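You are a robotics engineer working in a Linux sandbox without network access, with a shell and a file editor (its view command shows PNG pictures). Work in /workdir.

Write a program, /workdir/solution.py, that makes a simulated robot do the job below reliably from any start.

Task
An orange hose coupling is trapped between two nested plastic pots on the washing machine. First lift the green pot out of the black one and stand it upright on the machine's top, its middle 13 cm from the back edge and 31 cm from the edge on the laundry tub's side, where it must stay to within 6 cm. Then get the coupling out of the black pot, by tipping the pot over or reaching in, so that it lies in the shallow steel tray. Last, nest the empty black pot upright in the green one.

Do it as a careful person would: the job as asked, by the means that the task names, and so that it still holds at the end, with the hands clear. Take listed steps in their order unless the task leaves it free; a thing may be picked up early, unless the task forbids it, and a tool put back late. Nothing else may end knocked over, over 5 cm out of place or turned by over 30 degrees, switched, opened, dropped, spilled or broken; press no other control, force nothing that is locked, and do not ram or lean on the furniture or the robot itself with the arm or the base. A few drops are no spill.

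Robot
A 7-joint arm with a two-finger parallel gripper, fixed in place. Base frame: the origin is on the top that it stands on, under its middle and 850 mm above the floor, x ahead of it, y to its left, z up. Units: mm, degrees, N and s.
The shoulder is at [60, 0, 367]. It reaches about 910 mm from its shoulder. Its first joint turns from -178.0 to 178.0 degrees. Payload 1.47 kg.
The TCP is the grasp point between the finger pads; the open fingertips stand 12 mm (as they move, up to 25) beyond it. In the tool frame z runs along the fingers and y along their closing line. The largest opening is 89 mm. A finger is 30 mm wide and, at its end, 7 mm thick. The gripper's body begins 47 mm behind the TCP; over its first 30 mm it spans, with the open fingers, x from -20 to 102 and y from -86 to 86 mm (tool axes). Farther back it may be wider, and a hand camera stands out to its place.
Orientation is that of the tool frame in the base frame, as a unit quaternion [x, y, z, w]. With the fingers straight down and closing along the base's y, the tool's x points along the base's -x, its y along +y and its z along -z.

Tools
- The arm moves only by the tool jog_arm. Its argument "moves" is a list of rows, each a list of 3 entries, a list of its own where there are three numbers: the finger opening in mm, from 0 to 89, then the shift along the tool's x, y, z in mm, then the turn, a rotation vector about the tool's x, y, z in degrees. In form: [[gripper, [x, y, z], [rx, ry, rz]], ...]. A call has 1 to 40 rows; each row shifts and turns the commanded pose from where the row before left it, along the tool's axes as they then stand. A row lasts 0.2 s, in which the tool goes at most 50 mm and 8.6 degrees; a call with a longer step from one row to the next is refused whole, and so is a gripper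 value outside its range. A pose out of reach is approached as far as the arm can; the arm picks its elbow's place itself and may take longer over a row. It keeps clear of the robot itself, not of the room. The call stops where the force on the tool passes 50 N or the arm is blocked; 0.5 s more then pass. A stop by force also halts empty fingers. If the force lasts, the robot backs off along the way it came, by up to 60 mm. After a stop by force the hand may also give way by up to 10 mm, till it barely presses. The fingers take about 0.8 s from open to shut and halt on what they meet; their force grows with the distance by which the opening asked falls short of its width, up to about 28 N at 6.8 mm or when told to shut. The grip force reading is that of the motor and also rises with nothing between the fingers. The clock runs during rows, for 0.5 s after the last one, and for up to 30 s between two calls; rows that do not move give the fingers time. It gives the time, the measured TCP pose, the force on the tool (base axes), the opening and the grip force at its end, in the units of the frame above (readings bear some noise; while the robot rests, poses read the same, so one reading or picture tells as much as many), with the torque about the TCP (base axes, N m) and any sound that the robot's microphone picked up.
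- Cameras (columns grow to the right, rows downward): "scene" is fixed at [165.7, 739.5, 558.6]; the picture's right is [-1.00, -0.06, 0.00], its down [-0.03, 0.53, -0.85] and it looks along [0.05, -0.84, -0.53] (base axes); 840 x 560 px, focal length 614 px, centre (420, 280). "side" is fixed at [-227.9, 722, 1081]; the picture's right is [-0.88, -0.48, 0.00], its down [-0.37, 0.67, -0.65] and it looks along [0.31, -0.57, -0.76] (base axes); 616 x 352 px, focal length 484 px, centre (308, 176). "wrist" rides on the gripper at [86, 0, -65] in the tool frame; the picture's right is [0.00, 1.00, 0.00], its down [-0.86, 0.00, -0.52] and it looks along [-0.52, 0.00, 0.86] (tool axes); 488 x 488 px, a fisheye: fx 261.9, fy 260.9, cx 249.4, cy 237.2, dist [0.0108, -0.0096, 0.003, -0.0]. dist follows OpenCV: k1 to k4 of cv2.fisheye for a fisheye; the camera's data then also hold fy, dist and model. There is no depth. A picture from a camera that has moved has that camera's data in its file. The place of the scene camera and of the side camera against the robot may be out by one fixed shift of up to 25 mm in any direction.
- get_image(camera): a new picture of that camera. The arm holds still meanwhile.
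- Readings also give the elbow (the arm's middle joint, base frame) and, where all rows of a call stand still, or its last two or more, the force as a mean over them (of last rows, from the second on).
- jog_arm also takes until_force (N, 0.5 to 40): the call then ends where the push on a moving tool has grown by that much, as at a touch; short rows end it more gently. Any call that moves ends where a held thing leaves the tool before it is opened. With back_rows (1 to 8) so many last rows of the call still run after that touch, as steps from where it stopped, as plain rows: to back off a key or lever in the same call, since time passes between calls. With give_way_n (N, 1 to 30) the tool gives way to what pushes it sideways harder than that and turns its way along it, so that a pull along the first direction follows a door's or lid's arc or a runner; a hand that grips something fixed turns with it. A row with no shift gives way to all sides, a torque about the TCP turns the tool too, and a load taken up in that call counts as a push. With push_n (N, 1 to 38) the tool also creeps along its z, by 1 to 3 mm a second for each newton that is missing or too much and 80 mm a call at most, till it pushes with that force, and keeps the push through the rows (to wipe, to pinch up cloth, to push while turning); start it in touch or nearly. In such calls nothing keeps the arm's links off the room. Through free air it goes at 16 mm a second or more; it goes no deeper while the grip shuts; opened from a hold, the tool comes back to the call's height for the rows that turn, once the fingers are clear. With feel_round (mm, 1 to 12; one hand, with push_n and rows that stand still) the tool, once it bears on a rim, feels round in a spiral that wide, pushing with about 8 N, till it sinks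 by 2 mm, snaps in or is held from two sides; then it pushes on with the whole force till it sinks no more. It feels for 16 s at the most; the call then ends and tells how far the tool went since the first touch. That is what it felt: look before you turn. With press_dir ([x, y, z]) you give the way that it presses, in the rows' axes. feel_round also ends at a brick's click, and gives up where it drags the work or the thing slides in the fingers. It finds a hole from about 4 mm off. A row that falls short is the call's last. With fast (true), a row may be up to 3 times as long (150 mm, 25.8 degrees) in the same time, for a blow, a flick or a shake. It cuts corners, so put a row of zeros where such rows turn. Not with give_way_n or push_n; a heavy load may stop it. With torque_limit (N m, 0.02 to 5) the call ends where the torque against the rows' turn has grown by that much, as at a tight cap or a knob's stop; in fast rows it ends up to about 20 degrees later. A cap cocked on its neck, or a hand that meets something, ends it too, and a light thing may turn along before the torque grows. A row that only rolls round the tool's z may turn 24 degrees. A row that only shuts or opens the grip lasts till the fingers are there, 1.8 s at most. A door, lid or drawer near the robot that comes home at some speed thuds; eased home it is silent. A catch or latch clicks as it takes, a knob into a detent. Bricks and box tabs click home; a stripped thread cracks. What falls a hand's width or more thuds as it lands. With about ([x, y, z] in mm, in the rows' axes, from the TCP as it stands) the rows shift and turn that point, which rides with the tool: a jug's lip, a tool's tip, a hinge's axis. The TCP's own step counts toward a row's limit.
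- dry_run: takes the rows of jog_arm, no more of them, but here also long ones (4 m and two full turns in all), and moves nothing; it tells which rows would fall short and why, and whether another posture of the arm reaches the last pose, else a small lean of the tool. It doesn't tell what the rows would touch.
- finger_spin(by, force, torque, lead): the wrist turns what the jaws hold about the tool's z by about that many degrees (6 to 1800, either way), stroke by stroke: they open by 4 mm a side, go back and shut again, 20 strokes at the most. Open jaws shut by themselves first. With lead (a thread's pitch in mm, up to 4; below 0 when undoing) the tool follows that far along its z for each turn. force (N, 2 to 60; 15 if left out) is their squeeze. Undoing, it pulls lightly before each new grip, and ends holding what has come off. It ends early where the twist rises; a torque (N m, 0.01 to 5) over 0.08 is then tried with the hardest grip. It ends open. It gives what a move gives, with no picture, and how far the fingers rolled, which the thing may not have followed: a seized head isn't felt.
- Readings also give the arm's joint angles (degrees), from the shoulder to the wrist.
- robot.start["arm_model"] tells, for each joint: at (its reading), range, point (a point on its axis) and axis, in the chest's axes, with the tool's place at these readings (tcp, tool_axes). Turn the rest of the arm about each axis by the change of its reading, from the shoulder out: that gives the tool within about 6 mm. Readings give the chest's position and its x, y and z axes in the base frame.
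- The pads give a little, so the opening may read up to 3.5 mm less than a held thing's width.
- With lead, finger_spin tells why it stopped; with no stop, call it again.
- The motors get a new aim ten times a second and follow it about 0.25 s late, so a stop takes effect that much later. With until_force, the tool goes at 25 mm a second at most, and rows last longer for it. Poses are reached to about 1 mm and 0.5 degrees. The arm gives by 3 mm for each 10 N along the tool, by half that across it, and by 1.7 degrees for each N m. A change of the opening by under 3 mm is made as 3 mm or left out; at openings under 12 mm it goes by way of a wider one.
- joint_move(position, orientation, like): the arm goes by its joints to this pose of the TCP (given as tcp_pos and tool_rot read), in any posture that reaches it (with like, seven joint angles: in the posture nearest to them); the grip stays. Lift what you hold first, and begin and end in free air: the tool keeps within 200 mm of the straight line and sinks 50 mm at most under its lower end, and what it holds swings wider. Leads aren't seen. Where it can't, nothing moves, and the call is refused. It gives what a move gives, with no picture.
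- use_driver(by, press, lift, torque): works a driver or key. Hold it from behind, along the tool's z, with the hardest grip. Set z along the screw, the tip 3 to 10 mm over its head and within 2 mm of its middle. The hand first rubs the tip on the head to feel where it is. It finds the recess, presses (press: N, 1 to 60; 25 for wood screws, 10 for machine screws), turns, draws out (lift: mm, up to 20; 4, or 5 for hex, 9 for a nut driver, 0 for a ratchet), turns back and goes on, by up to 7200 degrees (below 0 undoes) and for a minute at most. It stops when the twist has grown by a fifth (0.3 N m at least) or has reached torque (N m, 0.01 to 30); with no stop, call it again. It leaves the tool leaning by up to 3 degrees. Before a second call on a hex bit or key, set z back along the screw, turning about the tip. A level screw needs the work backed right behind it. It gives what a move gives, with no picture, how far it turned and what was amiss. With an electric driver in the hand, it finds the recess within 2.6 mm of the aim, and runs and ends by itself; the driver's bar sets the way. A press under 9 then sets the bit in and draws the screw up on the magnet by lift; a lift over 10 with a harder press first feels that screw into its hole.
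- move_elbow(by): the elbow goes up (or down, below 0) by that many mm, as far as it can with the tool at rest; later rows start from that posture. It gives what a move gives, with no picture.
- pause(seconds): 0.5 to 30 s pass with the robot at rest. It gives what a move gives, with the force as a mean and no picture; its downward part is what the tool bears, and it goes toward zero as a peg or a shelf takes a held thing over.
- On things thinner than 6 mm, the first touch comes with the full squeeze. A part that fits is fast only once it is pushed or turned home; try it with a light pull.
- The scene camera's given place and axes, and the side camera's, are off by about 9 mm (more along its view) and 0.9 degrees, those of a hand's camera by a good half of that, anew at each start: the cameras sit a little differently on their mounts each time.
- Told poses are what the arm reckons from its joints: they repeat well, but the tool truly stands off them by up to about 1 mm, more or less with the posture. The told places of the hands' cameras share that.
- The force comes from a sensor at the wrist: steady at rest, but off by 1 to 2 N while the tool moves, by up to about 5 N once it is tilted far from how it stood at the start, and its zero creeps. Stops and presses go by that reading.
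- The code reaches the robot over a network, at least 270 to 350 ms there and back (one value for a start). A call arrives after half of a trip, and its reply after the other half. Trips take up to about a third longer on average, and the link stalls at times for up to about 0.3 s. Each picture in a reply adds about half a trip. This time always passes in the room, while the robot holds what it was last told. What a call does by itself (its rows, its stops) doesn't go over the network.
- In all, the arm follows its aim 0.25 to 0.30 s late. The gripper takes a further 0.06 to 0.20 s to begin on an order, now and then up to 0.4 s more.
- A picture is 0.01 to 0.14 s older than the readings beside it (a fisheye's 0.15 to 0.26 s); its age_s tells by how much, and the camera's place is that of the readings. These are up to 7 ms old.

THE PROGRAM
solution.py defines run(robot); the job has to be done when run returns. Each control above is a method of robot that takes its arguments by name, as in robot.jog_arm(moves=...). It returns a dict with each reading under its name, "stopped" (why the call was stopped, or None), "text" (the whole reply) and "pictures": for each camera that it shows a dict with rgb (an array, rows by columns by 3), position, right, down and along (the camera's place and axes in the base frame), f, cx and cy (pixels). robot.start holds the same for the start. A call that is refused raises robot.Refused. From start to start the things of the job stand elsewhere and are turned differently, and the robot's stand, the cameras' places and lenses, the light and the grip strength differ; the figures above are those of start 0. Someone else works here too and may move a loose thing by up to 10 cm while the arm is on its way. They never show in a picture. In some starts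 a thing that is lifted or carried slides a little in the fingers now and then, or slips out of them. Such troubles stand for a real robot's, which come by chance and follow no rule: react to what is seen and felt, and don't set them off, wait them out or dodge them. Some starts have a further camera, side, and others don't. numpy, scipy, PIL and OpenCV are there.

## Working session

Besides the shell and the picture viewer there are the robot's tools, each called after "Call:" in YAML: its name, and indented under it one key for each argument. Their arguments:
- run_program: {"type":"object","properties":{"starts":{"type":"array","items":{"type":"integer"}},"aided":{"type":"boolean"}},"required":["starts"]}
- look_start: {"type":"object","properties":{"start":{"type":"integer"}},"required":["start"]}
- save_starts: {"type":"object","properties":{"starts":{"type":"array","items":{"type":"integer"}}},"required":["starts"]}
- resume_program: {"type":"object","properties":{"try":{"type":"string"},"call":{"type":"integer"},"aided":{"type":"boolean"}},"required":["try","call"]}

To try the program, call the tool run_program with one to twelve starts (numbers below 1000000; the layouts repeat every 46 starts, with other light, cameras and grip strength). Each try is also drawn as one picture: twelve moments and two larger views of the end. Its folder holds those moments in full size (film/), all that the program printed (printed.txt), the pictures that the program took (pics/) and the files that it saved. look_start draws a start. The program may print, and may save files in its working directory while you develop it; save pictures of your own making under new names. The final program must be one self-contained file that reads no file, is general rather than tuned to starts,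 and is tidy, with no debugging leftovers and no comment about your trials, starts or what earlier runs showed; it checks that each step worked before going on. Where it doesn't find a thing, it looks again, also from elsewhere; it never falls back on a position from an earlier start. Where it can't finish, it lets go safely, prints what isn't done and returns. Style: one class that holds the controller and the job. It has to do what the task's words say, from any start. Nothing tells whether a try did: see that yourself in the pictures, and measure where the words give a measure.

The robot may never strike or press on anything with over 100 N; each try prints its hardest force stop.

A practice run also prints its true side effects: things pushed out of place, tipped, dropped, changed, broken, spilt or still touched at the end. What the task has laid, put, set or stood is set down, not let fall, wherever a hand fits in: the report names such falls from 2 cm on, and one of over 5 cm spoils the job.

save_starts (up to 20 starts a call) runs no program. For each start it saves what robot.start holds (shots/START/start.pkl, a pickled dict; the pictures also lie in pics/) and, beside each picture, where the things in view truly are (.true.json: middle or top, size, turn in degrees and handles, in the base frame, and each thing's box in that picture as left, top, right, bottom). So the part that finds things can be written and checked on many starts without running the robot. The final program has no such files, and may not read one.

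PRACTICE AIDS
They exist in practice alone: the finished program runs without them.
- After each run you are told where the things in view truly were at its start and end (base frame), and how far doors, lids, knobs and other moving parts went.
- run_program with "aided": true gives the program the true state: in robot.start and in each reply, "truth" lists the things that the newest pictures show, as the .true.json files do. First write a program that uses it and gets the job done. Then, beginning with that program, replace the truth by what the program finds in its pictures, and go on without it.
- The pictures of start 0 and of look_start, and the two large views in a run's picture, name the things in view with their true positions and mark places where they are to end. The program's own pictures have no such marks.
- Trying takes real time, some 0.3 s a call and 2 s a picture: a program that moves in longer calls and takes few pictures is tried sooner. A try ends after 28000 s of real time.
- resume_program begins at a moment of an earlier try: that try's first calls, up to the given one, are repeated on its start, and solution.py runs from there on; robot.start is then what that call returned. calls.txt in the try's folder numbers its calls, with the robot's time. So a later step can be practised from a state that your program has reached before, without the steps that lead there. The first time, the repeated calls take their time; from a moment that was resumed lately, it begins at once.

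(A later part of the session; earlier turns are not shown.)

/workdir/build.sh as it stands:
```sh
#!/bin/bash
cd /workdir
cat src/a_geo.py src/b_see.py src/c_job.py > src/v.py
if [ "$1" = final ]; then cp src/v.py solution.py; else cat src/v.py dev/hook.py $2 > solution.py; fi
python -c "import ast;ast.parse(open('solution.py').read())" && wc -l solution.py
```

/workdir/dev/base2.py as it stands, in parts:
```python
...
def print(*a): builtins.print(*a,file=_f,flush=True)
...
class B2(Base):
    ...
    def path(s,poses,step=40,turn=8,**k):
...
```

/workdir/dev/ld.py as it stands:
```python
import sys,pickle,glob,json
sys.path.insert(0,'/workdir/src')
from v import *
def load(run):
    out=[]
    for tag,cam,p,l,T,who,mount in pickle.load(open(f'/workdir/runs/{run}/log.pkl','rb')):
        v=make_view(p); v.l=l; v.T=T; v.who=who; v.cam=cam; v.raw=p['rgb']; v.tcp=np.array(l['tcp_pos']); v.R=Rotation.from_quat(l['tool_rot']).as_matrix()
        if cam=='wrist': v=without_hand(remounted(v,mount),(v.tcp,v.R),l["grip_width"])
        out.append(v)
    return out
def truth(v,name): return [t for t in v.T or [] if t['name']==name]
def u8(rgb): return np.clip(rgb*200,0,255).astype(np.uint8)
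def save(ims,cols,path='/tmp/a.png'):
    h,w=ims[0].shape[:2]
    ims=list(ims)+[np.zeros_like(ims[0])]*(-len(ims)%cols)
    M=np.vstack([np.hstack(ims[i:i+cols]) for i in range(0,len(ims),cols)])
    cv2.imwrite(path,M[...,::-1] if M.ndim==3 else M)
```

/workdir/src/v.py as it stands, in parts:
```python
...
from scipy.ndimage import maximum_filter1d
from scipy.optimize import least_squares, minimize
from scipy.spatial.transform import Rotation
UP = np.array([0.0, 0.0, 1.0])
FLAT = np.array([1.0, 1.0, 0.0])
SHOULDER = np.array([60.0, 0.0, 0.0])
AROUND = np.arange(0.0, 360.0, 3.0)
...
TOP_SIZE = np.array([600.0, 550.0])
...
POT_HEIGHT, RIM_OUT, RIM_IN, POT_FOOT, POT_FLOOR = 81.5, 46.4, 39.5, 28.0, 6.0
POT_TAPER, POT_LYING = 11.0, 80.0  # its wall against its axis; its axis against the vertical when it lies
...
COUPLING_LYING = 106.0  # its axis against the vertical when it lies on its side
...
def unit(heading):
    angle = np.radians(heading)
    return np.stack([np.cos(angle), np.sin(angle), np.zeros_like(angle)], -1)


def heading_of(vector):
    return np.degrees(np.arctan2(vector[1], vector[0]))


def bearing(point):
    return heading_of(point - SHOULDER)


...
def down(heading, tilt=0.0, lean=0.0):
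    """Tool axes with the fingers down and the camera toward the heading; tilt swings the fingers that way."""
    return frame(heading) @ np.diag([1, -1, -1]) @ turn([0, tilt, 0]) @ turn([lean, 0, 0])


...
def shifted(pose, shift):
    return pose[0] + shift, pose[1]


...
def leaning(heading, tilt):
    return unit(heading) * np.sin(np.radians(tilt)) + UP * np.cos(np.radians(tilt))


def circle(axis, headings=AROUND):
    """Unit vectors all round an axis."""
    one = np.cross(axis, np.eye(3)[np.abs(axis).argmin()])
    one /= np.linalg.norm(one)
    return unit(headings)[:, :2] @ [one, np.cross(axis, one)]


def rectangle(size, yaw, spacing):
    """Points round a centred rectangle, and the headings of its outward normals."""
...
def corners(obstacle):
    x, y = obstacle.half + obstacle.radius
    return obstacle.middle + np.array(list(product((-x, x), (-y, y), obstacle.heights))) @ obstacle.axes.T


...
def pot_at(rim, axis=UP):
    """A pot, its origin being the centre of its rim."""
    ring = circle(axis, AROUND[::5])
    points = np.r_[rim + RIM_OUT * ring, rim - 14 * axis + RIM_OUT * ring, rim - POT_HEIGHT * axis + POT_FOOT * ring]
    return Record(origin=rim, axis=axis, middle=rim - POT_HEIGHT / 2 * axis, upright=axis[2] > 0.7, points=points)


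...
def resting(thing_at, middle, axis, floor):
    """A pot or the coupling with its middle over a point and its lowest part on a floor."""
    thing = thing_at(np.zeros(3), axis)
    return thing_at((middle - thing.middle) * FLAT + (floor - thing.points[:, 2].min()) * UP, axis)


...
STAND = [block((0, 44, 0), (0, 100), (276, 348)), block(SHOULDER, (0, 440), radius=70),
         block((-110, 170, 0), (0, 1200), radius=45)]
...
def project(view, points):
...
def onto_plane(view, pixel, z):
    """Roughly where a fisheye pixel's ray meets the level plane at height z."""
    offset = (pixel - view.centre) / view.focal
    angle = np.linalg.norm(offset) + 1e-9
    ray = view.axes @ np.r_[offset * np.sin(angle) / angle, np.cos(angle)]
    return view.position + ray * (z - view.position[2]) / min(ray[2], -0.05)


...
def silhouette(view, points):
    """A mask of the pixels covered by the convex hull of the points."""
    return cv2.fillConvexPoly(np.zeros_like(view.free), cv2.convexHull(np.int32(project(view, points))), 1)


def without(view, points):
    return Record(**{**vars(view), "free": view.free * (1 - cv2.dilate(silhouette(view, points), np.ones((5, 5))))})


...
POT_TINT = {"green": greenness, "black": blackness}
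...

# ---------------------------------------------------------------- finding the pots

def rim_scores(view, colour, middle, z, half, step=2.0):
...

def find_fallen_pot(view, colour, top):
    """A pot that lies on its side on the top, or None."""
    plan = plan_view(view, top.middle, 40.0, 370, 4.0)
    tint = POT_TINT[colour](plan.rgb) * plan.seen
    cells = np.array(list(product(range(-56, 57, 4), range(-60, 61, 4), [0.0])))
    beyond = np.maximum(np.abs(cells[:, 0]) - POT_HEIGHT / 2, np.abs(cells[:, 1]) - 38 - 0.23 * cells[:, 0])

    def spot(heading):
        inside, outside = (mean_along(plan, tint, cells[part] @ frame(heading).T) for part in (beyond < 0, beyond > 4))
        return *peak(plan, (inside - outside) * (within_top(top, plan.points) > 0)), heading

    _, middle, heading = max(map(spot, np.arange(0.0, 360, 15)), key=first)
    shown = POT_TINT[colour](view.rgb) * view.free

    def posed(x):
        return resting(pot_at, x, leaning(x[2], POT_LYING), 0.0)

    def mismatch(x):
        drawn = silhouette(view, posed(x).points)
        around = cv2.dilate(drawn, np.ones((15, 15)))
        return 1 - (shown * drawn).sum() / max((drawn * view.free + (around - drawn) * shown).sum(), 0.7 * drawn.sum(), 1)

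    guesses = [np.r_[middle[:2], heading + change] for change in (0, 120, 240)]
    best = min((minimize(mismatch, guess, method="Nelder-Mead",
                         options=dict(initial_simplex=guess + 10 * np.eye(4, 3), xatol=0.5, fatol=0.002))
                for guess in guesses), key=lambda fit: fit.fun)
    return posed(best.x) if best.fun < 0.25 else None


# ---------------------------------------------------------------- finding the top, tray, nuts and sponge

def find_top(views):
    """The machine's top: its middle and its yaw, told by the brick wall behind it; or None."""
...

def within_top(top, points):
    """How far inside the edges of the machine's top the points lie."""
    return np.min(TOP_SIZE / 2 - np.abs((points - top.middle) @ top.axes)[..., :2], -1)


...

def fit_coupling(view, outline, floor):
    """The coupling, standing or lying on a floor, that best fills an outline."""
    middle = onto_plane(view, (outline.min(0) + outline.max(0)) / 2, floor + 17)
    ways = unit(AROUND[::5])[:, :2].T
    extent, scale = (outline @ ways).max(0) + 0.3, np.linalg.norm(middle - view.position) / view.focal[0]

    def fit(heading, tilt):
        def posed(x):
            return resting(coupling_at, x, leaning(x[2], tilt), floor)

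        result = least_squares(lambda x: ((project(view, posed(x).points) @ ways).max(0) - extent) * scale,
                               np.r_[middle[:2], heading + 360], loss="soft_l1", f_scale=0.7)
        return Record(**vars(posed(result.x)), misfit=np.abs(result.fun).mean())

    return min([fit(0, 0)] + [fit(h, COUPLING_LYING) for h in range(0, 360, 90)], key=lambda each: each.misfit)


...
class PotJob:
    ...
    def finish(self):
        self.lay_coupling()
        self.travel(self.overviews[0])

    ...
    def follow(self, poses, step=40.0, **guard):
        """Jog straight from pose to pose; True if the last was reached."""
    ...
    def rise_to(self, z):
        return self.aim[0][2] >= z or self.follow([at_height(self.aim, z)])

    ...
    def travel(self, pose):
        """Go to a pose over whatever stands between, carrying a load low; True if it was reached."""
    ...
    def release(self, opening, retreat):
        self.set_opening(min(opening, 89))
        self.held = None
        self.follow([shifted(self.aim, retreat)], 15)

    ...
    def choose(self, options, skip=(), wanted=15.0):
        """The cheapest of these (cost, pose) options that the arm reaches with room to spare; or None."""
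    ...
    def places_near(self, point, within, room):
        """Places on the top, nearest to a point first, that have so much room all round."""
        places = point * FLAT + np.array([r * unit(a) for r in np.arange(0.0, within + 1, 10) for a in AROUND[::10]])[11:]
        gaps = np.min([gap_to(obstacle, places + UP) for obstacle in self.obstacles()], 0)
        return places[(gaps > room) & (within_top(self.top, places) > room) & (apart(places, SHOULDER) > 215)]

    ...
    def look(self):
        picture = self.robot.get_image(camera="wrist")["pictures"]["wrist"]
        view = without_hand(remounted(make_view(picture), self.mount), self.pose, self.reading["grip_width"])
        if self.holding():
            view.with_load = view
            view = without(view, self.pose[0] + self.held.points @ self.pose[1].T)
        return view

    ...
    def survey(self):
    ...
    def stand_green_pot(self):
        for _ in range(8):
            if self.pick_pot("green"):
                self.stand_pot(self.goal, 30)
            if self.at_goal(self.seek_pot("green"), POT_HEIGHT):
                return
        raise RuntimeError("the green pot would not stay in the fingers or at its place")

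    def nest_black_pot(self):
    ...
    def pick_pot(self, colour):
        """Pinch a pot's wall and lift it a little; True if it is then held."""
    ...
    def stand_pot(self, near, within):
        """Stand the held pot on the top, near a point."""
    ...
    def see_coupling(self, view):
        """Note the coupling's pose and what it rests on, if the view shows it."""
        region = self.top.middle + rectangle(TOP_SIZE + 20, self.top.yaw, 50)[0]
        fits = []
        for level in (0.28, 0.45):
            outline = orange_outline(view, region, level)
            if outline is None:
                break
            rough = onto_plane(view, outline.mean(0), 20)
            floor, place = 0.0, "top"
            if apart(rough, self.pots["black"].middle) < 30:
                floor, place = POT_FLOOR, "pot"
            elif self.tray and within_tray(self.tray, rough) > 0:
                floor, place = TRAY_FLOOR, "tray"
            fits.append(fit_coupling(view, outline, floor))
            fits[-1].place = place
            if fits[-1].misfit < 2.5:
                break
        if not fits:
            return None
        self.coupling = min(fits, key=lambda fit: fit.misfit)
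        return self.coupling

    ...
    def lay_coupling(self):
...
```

View /tmp/a.png

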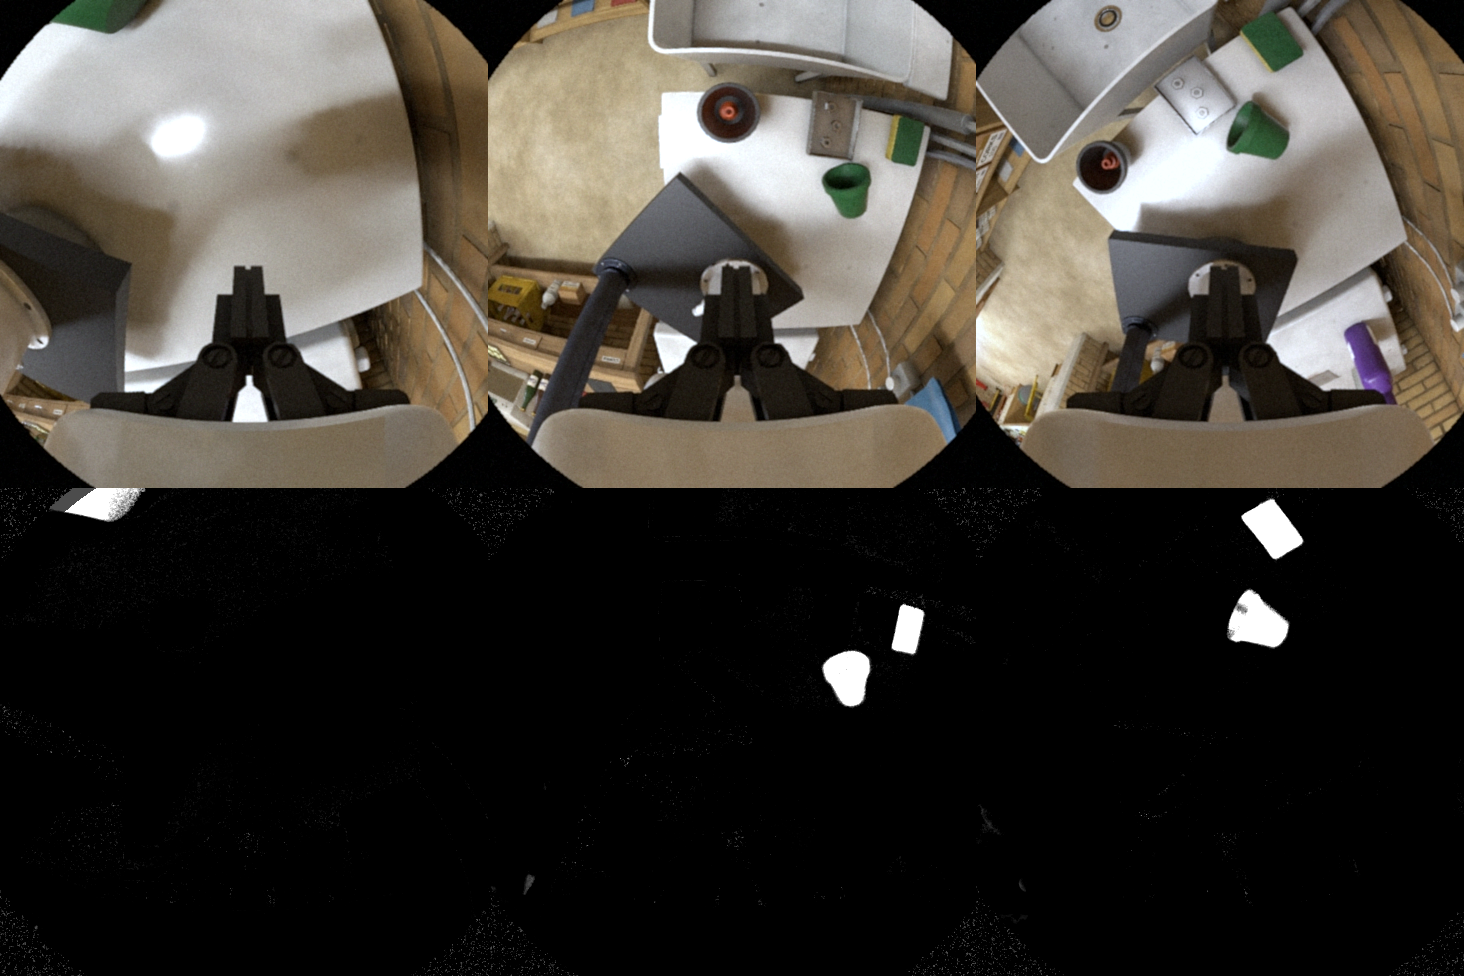

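```bash
cd /workdir && cat > dev/t_fall.py <<'EOF'
import sys; sys.path.insert(0,'dev')
from ld import *
V=load('011_start7')
top=find_top([V[0],V[1]])
ims=[]
for i in (8,9):
    v=V[i]
    print(truth(v,'plastic pot')[0])
    for h in (60,75,90):
        p=resting(pot_at,np.array([334,-27,0.]),leaning(h,80),0.)
        im=cv2.resize(u8(v.rgb),None,fx=4,fy=4,interpolation=cv2.INTER_CUBIC)
        px=project(v,p.points)*4+1.5
        for q in px: cv2.circle(im,tuple(np.int32(q).tolist()),2,(255,0,0),-1)
        c=np.int32(px.mean(0)); ims.append(im[c[1]-200:c[1]+200,c[0]-200:c[0]+200])
save(ims,3)
EOF
python dev/t_fall.py
```

```text
{'name': 'plastic pot', 'centre': [334.0, -27.0, 36.0], 'size': [87.0, 87.0, 81.0], 'yaw': 173.0, 'tilt': 80, 'foot_top_z': [-31.0, 103.0]}
{'name': 'plastic pot', 'centre': [334.0, -27.0, 36.0], 'size': [87.0, 87.0, 81.0], 'yaw': 173.0, 'tilt': 80, 'foot_top_z': [-31.0, 103.0]}
```

View /tmp/a.png

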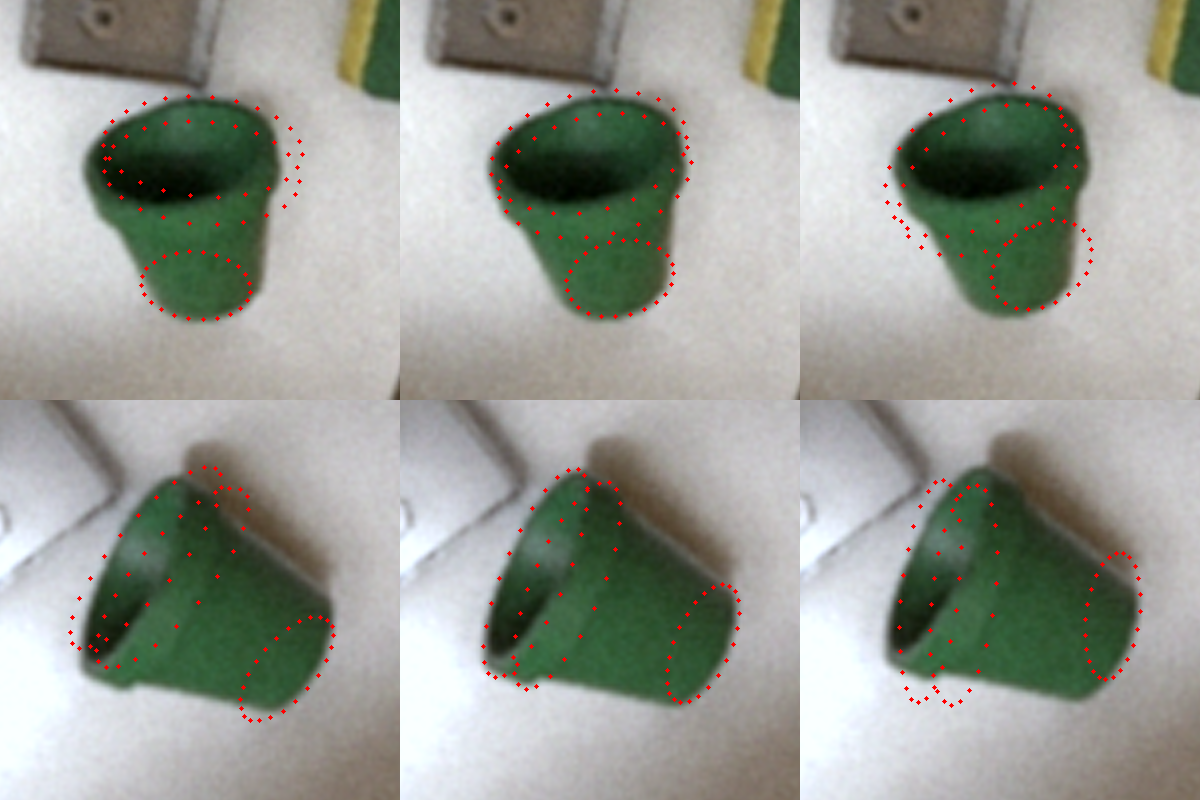

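```bash
cd /workdir && cat dev/ed.py && python - <<'EOF'
import re
p='src/b_see.py'; s=open(p).read()
a=s.index('def find_fallen_pot'); b=s.index('# ---------------------------------------------------------------- finding the top')
s=s[:a]+'''def find_fallen_pot(view, colour, top):
    """A pot that lies on its side on the top, or None."""
    tint = POT_TINT[colour](cv2.GaussianBlur(view.rgb, (0, 0), 1.0)) * view.free * silhouette(view, over_top(top))
    fits = [fit_outline(view, contour[:, 0], pot_at, POT_LYING, 0.0) for level in (0.5, 0.9)
            for contour in cv2.findContours(cv2.morphologyEx(np.uint8(tint > level), cv2.MORPH_OPEN, np.ones((5, 5))),
                                            cv2.RETR_EXTERNAL, cv2.CHAIN_APPROX_SIMPLE)[0]
            if cv2.contourArea(contour) > 500]
    fallen = [fit for fit in fits if not fit.upright and fit.misfit < 2.5 and within_top(top, fit.middle) > 0]
    return min(fallen, key=lambda fit: fit.misfit, default=None)


'''+s[b:]
a=s.index('def fit_coupling')
s=s[:a].rstrip()+'\n'
s=s.replace('''# ---------------------------------------------------------------- finding the pots
''','''def fit_outline(view, outline, thing_at, lying, floor):
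    """The pot or coupling, standing on a floor or lying there at its tilt, that best fills an outline in the view."""
    middle = onto_plane(view, (outline.min(0) + outline.max(0)) / 2, floor + 20)
    ways = unit(AROUND[::5])[:, :2].T
    extent, scale = (outline @ ways).max(0) + 0.3, np.linalg.norm(middle - view.position) / view.focal[0]

    def fit(heading, tilt):
        def posed(x):
            return resting(thing_at, x, leaning(x[2], tilt), floor)

        result = least_squares(lambda x: ((project(view, posed(x).points) @ ways).max(0) - extent) * scale,
                               np.r_[middle[:2], heading + 360], loss="soft_l1", f_scale=0.7, max_nfev=40)
        return Record(**vars(posed(result.x)), misfit=np.abs(result.fun).mean())

    return min([fit(0, 0)] + [fit(heading, lying) for heading in range(0, 360, 90)], key=lambda each: each.misfit)


# ---------------------------------------------------------------- finding the pots
''')
s=s.replace('''def within_top(top, points):''','''def over_top(top):
    """Points round the space that things on the machine's top may take up."""
    edge = top.middle + rectangle(TOP_SIZE + 20, top.yaw, 50)[0]
    return np.r_[edge, edge + 40 * UP]


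def within_top(top, points):''')
open(p,'w').write(s)
p='src/c_job.py'; s=open(p).read()
s=s.replace('''        region = self.top.middle + rectangle(TOP_SIZE + 20, self.top.yaw, 50)[0]
''','''        region = self.top.middle + rectangle(TOP_SIZE + 20, self.top.yaw, 50)[0]
''')
s=s.replace("fits.append(fit_coupling(view, outline, floor))","fits.append(fit_outline(view, outline, coupling_at, COUPLING_LYING, floor))")
open(p,'w').write(s)
p='src/a_geo.py'; s=open(p).read()
s=s.replace("from scipy.optimize import least_squares, minimize","from scipy.optimize import least_squares")
open(p,'w').write(s)
EOF
./build.sh && cat > dev/t_fall.py <<'EOF'
import sys,time; sys.path.insert(0,'dev')
from ld import *
import v as M
_f=M.fit_outline
def f(*a):
    r=_f(*a); print('     fit',r.middle.round(),round(heading_of(r.axis)),r.upright,round(r.misfit,1)); return r
M.fit_outline=f
for run in sys.argv[1:]:
    V=load(run)
    top=find_top([V[0],V[1]])
    for i,v in enumerate(V):
        if 'calib' in v.who: continue
        print(run,i,v.who,[(t['centre'],t.get('tilt')) for t in truth(v,'plastic pot')])
        for c in ('green','black'):
            t=time.time(); r=M.find_fallen_pot(without(v,corners(STAND[0])),c,top)
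            print('  ',c,r and (r.middle.round(),heading_of(r.axis)),round(time.time()-t,1))
EOF
python dev/t_fall.py 011_start7
```

```text
class Ed:
    def __init__(s,p): s.p='/workdir/src/'+p; s.s=open(s.p).read()
    def rep(s,a,b):
        assert s.s.count(a)==1,(s.s.count(a),a)
        s.s=s.s.replace(a,b)
    def cut(s,start,end,new=''):
        i=s.s.index(start); j=len(s.s) if end is None else s.s.index(end,i)
        s.s=s.s[:i]+new+s.s[j:]
    def save(s): open(s.p,'w').write(s.s)
1250 solution.py
011_start7 0 survey [([259.0, 231.0, 93.0], 0), ([259.0, 231.0, 41.0], 0)]
     fit [505. -20.  41.] 136 False 9.9
     fit [253. 226.  41.] 83 False 6.2
     fit [506. -23.  41.] 133 False 10.9
     fit [259. 236.  41.] 0 True 3.1
   green None 0.3
     fit [ 332. -246.   41.] -133 False 27.2
     fit [426. 104.  41.] -57 False 50.7
     fit [336. 193.  41.] 0 True 19.3
     fit [492.  55.  41.] -46 False 17.4
   black None 0.4
011_start7 1 survey [([259.0, 231.0, 93.0], 0), ([259.0, 231.0, 41.0], 0)]
     fit [240. 276.  41.] 154 False 2.8
     fit [491.  -9.  41.] 0 True 5.6
     fit [225. 285.  41.] 48 False 4.2
     fit [492.  -9.  41.] 0 True 6.8
   green None 0.3
     fit [279. 227.  41.] 0 True 15.2
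     fit [501.  50.  41.] 0 True 16.5
     fit [513. -64.  41.] -152 False 106.2
   black None 0.3
011_start7 6 pick_pot<stand_green_pot [([259.0, 231.0, 93.0], 0), ([259.0, 231.0, 41.0], 0)]
     fit [495. -41.  41.] 109 False 12.1
     fit [261. 198.  41.] 0 True 17.8
     fit [508. -38.  41.] 136 False 14.0
     fit [262. 195.  41.] 0 True 15.0
   green None 0.3
     fit [402. 102.  41.] 124 False 23.3
     fit [264. 208.  41.] 99 False 12.4
     fit [386. 109.  41.] 27 False 17.8
     fit [262. 205.  41.] 93 False 13.6
     fit [454. 111.  41.] -47 False 16.5
   black None 0.5
011_start7 7 look_down_on<search<seek_pot<stand_green_pot [([334.0, -27.0, 36.0], 80), ([259.0, 231.0, 41.0], 0)]
     fit [329. -10.  41.] -122 False 32.1
     fit [327.   2.  41.] -118 False 35.0
   green None 0.2
     fit [  69. -424.   41.] 40 False 20.2
     fit [ 314. -275.   41.] -142 False 30.3
     fit [  67. -434.   41.] 39 False 24.8
     fit [ 315. -277.   41.] -142 False 26.8
   black None 0.4
011_start7 8 search<seek_pot<stand_green_pot [([334.0, -27.0, 36.0], 80), ([259.0, 231.0, 41.0], 0)]
     fit [331. -28.  41.] 76 False 2.2
     fit [501. -18.  41.] -117 False 9.3
     fit [331. -30.  41.] 82 False 3.8
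     fit [507. -35.  41.] 134 False 10.1
   green (array([331., -28.,  41.]), np.float64(76.44763481979156)) 0.4
     fit [258. 226.  41.] 0 True 7.0
     fit [420. 117.  41.] -53 False 57.1
     fit [256. 224.  41.] 0 True 9.3
   black None 0.2
011_start7 9 search<seek_pot<stand_green_pot [([334.0, -27.0, 36.0], 80), ([259.0, 231.0, 41.0], 0)]
     fit [332. -26.  41.] 71 False 2.9
     fit [488. -16.  41.] 0 True 5.1
     fit [339. -17.  41.] 0 True 4.8
     fit [488. -17.  41.] 0 True 5.9
   green None 0.3
     fit [250. 254.  41.] -159 False 9.4
     fit [504.  59.  41.] 0 True 19.4
     fit [ 474. -129.   41.] -143 False 101.6
     fit [249. 255.  41.] -162 False 10.7
   black None 0.4
```

```bash
cd /workdir && sed -i 's/fit.misfit < 2.5 and within_top/fit.misfit < 4.0 and within_top/' src/b_see.py && cat > dev/x_topple.py <<'EOF'


def topple(job, colour, near, heading):
    """lay a pot on its side with its mouth toward heading"""
    assert job.pick_pot(colour)
    place = job.places_near(near, 200, 85)[0]
    for h in heading + np.array([0, 20, -20, 40, -40, 60, -60]):
        for cam, lean in ((h + 90, 55), (h - 90, -75)):
            axes = down(cam, 0, lean)
            pts = job.held.points @ axes.T
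            pose = (place - pts.mean(0) * FLAT + (4 - pts[:, 2].min()) * UP, axes)
            if job.choose([(0, pose)]) is not None:
                job.say("topple", colour, place.round(), h, lean)
                job.travel(shifted((pose[0], down(cam, 0, -11)), 70 * UP))
                job.follow([shifted(pose, 50 * UP), pose], 15)
                job.release(60, -70 * job.aim[1][:, 2] + 30 * UP)
                job.pots[colour] = pot_at(place + POT_HEIGHT * UP)
                job.rise_to(200)
                return
    job.say("no topple pose")
    job.stand_pot(near, 200)


def DEV(job):
    rng = np.random.default_rng(int(abs(job.robot.start["tcp_pos"][0] * 10)))
    job.survey()
    job.stand_green_pot()
    job.lay_coupling()
    near = (job.goal + job.pots["black"].middle) / 2
    near = SHOULDER + 260 * unit(bearing(near))
    topple(job, "black", near, bearing(near) + rng.choice([0, 90, -90, 180]))
    for o in job.overviews:
        job.travel(o); job.look()
    job.nest_black_pot()
    job.finish()
EOF
./build.sh dev dev/x_topple.py
```

```text
1285 solution.py
```

Call:
run_program:
  starts: [0,3,4,10]
  aided: true

```text
start 0: the program crashed; ended at 174 s after 68 calls; force stops 0; side effects: plastic pot is still touched; picture: runs/012_start0/film.png
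truly, at the start (base frame, mm): plastic pot middle [173.0, 252.0, 93.0], turned -135.0 degrees; washing machine top top [180.0, -67.0, 0.0], turned -135.0 degrees; parts tray middle [300.0, 110.0, 11.0], turned -135.0 degrees; plastic pot middle [172.0, 252.0, 41.0], turned -135.0 degrees; sponge middle [413.0, -3.0, 16.0]; tap spout middle [759.0, 273.0, 280.0], turned to 0.0 degrees (shut 0.0, open 60.0); hex nut middle [304.0, 108.0, 8.0], turned -115.0 degrees; hex nut middle [317.0, 142.0, 8.0], turned -135.0 degrees; hex nut middle [269.0, 94.0, 8.0], turned -95.0 degrees; cold tap middle [770.0, 173.0, 81.0], turned to 0.0 degrees (shut 0.0, open 85.0)
truly, at the end (base frame, mm): plastic pot middle [281.0, -176.0, 41.0], turned 137.0 degrees; washing machine top top [180.0, -67.0, 0.0], turned -135.0 degrees; hose coupling middle [303.0, 75.0, 19.0], turned 139.0 degrees; parts tray middle [300.0, 110.0, 11.0], turned -135.0 degrees; plastic pot middle [172.0, 253.0, 56.0], turned -134.0 degrees; washing machine soap drawer middle [172.0, 204.0, -80.0], slid to 0.0 (shut 0.0, open 200.0); hex nut middle [270.0, 94.0, 8.0], turned -94.0 degrees; hex nut middle [318.0, 142.0, 8.0], turned -135.0 degrees; hex nut middle [305.0, 107.0, 8.0], turned -115.0 degrees; washing machine program dial middle [-21.0, 141.0, -73.0], turned to 0.0 degrees (shut 0.0, open 315.0); sponge middle [413.0, -3.0, 16.0]
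truly, parts that move: tap spout turns from 0 (shut) to 60 (open) degrees: 0 at the start, 0 to 0 on the way, 0 at the end; cold tap turns from 0 (shut) to 85 (open) degrees: 0 at the start, 0 to 0 on the way, 0 at the end; washing machine soap drawer slides from 0 (shut) to 200 (open) mm: 0 at the start, 0 to 0 on the way, 0 at the end; washing machine program dial turns from 0 (shut) to 315 (open) degrees: 0 at the start, 0 to 0 on the way, 0 at the end
Traceback (most recent call last):
  File "solution.py", line 1247, in run
    (DEV if 'DEV' in globals() else PotJob.run)(job)
    ~~~~~~~~~~~~~~~~~~~~~~~~~~~~~~~~~~~~~~~~~~~^^^^^
  File "solution.py", line 1281, in DEV
    topple(job, "black", near, bearing(near) + rng.choice([0, 90, -90, 180]))
    ~~~~~~^^^^^^^^^^^^^^^^^^^^^^^^^^^^^^^^^^^^^^^^^^^^^^^^^^^^^^^^^^^^^^^^^^^
  File "solution.py", line 1256, in topple
    place = job.places_near(near, 200, 85)[0]
            ~~~~~~~~~~~~~~~~~~~~~~~~~~~~~~^^^
IndexError: index 0 is out of bounds for axis 0 with size 0

start 3: the program ran to its end; ended at 304 s after 121 calls; force stops 0; side effects: none; picture: runs/012_start3/film.png
truly, at the start (base frame, mm): plastic pot middle [200.0, 242.0, 93.0], turned -135.0 degrees; washing machine top top [216.0, 39.0, 0.0], turned -135.0 degrees; parts tray middle [327.0, 101.0, 11.0], turned -135.0 degrees; plastic pot middle [200.0, 243.0, 41.0], turned -135.0 degrees; hand towel middle [245.0, -236.0, 447.0], its own corners [[330.0, -160.0, 334.0], [159.0, -301.0, 339.0], [174.0, -317.0, 332.0], [331.0, -166.0, 338.0]], 6% lying open; sponge middle [441.0, -12.0, 16.0]; hex nut middle [297.0, 85.0, 8.0], turned -95.0 degrees; hex nut middle [332.0, 98.0, 8.0], turned -115.0 degrees; hex nut middle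 [345.0, 133.0, 8.0], turned -135.0 degrees
truly, at the end (base frame, mm): plastic pot middle [309.0, -72.0, 41.0], turned 150.0 degrees; washing machine top top [216.0, 39.0, 0.0], turned -135.0 degrees; hose coupling middle [320.0, 72.0, 20.0], turned 135.0 degrees; parts tray middle [328.0, 100.0, 11.0], turned -135.0 degrees; plastic pot middle [309.0, -72.0, 73.0], turned 163.0 degrees; hex nut middle [297.0, 85.0, 8.0], turned -94.0 degrees; hex nut middle [346.0, 132.0, 8.0], turned -135.0 degrees; hex nut middle [332.0, 97.0, 8.0], turned -115.0 degrees; hand towel middle [245.0, -236.0, 447.0], its own corners [[325.0, -153.0, 334.0], [160.0, -301.0, 339.0], [174.0, -317.0, 332.0], [330.0, -165.0, 338.0]], 6% lying open
truly, parts that move: washing machine soap drawer slides from 0 (shut) to 200 (open) mm: 0 at the start, 0 to 0 on the way, 0 at the end; washing machine program dial turns from 0 (shut) to 315 (open) degrees: 0 at the start, 0 to 0 on the way, 0 at the end; washing machine power button slides from 0 (shut) to 2 (open) mm: -0 at the start, -0 to -0 on the way, -0 at the end; washing machine start button slides from 0 (shut) to 2 (open) mm: -0 at the start, -0 to -0 on the way, -0 at the end

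start 4: the program crashed; ended at 282 s after 140 calls; force stops 0; side effects: plastic pot tipped; plastic pot is still touched; hand towel is still touched; pressed on towel rail with the arm or base; picture: runs/012_start4/film.png
truly, at the start (base frame, mm): plastic pot middle [292.0, 203.0, 93.0], turned -135.0 degrees; washing machine top top [216.0, -32.0, 0.0], turned -135.0 degrees; parts tray middle [419.0, 62.0, 11.0], turned -135.0 degrees; plastic pot middle [292.0, 203.0, 41.0], turned -135.0 degrees; hand towel middle [244.0, -307.0, 447.0], its own corners [[322.0, -221.0, 334.0], [159.0, -371.0, 339.0], [173.0, -387.0, 332.0], [330.0, -235.0, 338.0]], 6% lying open; sponge middle [532.0, -52.0, 16.0]; hex nut middle [389.0, 45.0, 8.0], turned -95.0 degrees; hex nut middle [424.0, 59.0, 8.0], turned -115.0 degrees; hex nut middle [437.0, 93.0, 8.0], turned -135.0 degrees
truly, at the end (base frame, mm): plastic pot middle [313.0, -139.0, 41.0], turned 155.0 degrees; washing machine top top [216.0, -32.0, 0.0], turned -135.0 degrees; hose coupling middle [424.0, 30.0, 19.0], turned 135.0 degrees; parts tray middle [419.0, 62.0, 11.0], turned -135.0 degrees; plastic pot middle [292.0, 84.0, 73.0], turned -96.0 degrees; hex nut middle [389.0, 45.0, 8.0], turned -95.0 degrees; hex nut middle [424.0, 59.0, 8.0], turned -115.0 degrees; hex nut middle [437.0, 93.0, 8.0], turned -135.0 degrees; sponge middle [532.0, -52.0, 16.0]; washing machine soap drawer middle [207.0, 239.0, -80.0], slid to 0.0 (shut 0.0, open 200.0); washing machine program dial middle [15.0, 176.0, -73.0], turned to 0.0 degrees (shut 0.0, open 315.0)
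truly, parts that move: washing machine soap drawer slides from 0 (shut) to 200 (open) mm: 0 at the start, 0 to 0 on the way, 0 at the end; washing machine program dial turns from 0 (shut) to 315 (open) degrees: 0 at the start, 0 to 0 on the way, 0 at the end; washing machine power button slides from 0 (shut) to 2 (open) mm: -0 at the start, -0 to -0 on the way, -0 at the end; cold tap turns from 0 (shut) to 85 (open) degrees: 0 at the start, 0 to 0 on the way, 0 at the end
Traceback (most recent call last):
  File "solution.py", line 1247, in run
    (DEV if 'DEV' in globals() else PotJob.run)(job)
    ~~~~~~~~~~~~~~~~~~~~~~~~~~~~~~~~~~~~~~~~~~~^^^^^
  File "solution.py", line 1284, in DEV
    job.nest_black_pot()
    ~~~~~~~~~~~~~~~~~~^^
  File "solution.py", line 945, in nest_black_pot
    self.put_in_green_pot()
    ~~~~~~~~~~~~~~~~~~~~~^^
  File "solution.py", line 955, in put_in_green_pot
    green = self.seek_pot("green")
  File "solution.py", line 849, in seek_pot
    raise RuntimeError(f"the {colour} pot is nowhere to be seen")
RuntimeError: the green pot is nowhere to be seen

start 10: the program crashed; ended at 249 s after 106 calls; force stops 1, the hardest at 60 N; side effects: plastic pot tipped; plastic pot broken; picture: runs/012_start10/film.png
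truly, at the start (base frame, mm): plastic pot middle [243.0, 214.0, 93.0], turned -135.0 degrees; washing machine top top [251.0, 4.0, 0.0], turned -135.0 degrees; parts tray middle [370.0, 73.0, 11.0], turned -135.0 degrees; plastic pot middle [243.0, 214.0, 41.0], turned -135.0 degrees; hand towel middle [280.0, -272.0, 447.0], its own corners [[357.0, -186.0, 334.0], [194.0, -336.0, 339.0], [208.0, -352.0, 332.0], [365.0, -200.0, 338.0]], 6% lying open; hex nut middle [339.0, 57.0, 8.0], turned -95.0 degrees; hex nut middle [374.0, 70.0, 8.0], turned -115.0 degrees; hex nut middle [387.0, 105.0, 8.0], turned -135.0 degrees; sponge middle [483.0, -40.0, 16.0]
truly, at the end (base frame, mm): plastic pot middle [343.0, -105.0, 41.0], turned 157.0 degrees; washing machine top top [251.0, 4.0, 0.0], turned -135.0 degrees; hose coupling middle [376.0, 41.0, 19.0], turned 134.0 degrees; parts tray middle [370.0, 72.0, 11.0], turned -135.0 degrees; plastic pot middle [269.0, 181.0, 36.0], turned 70.0 degrees; hand towel middle [280.0, -272.0, 447.0], its own corners [[357.0, -186.0, 334.0], [194.0, -336.0, 339.0], [208.0, -352.0, 332.0], [365.0, -200.0, 338.0]], 6% lying open; hex nut middle [340.0, 56.0, 8.0], turned -95.0 degrees; hex nut middle [375.0, 70.0, 8.0], turned -115.0 degrees; hex nut middle [388.0, 104.0, 8.0], turned -135.0 degrees; sponge middle [483.0, -40.0, 16.0]
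truly, parts that move: washing machine soap drawer slides from 0 (shut) to 200 (open) mm: 0 at the start, 0 to 0 on the way, 0 at the end; washing machine program dial turns from 0 (shut) to 315 (open) degrees: 0 at the start, 0 to 0 on the way, 0 at the end; washing machine power button slides from 0 (shut) to 2 (open) mm: -0 at the start, -0 to -0 on the way, -0 at the end; washing machine start button slides from 0 (shut) to 2 (open) mm: -0 at the start, -0 to -0 on the way, -0 at the end
Traceback (most recent call last):
  File "solution.py", line 1247, in run
    (DEV if 'DEV' in globals() else PotJob.run)(job)
    ~~~~~~~~~~~~~~~~~~~~~~~~~~~~~~~~~~~~~~~~~~~^^^^^
  File "solution.py", line 1284, in DEV
    job.nest_black_pot()
    ~~~~~~~~~~~~~~~~~~^^
  File "solution.py", line 941, in nest_black_pot
    black = self.seek_pot("black")
  File "solution.py", line 849, in seek_pot
    raise RuntimeError(f"the {colour} pot is nowhere to be seen")
RuntimeError: the black pot is nowhere to be seen
```

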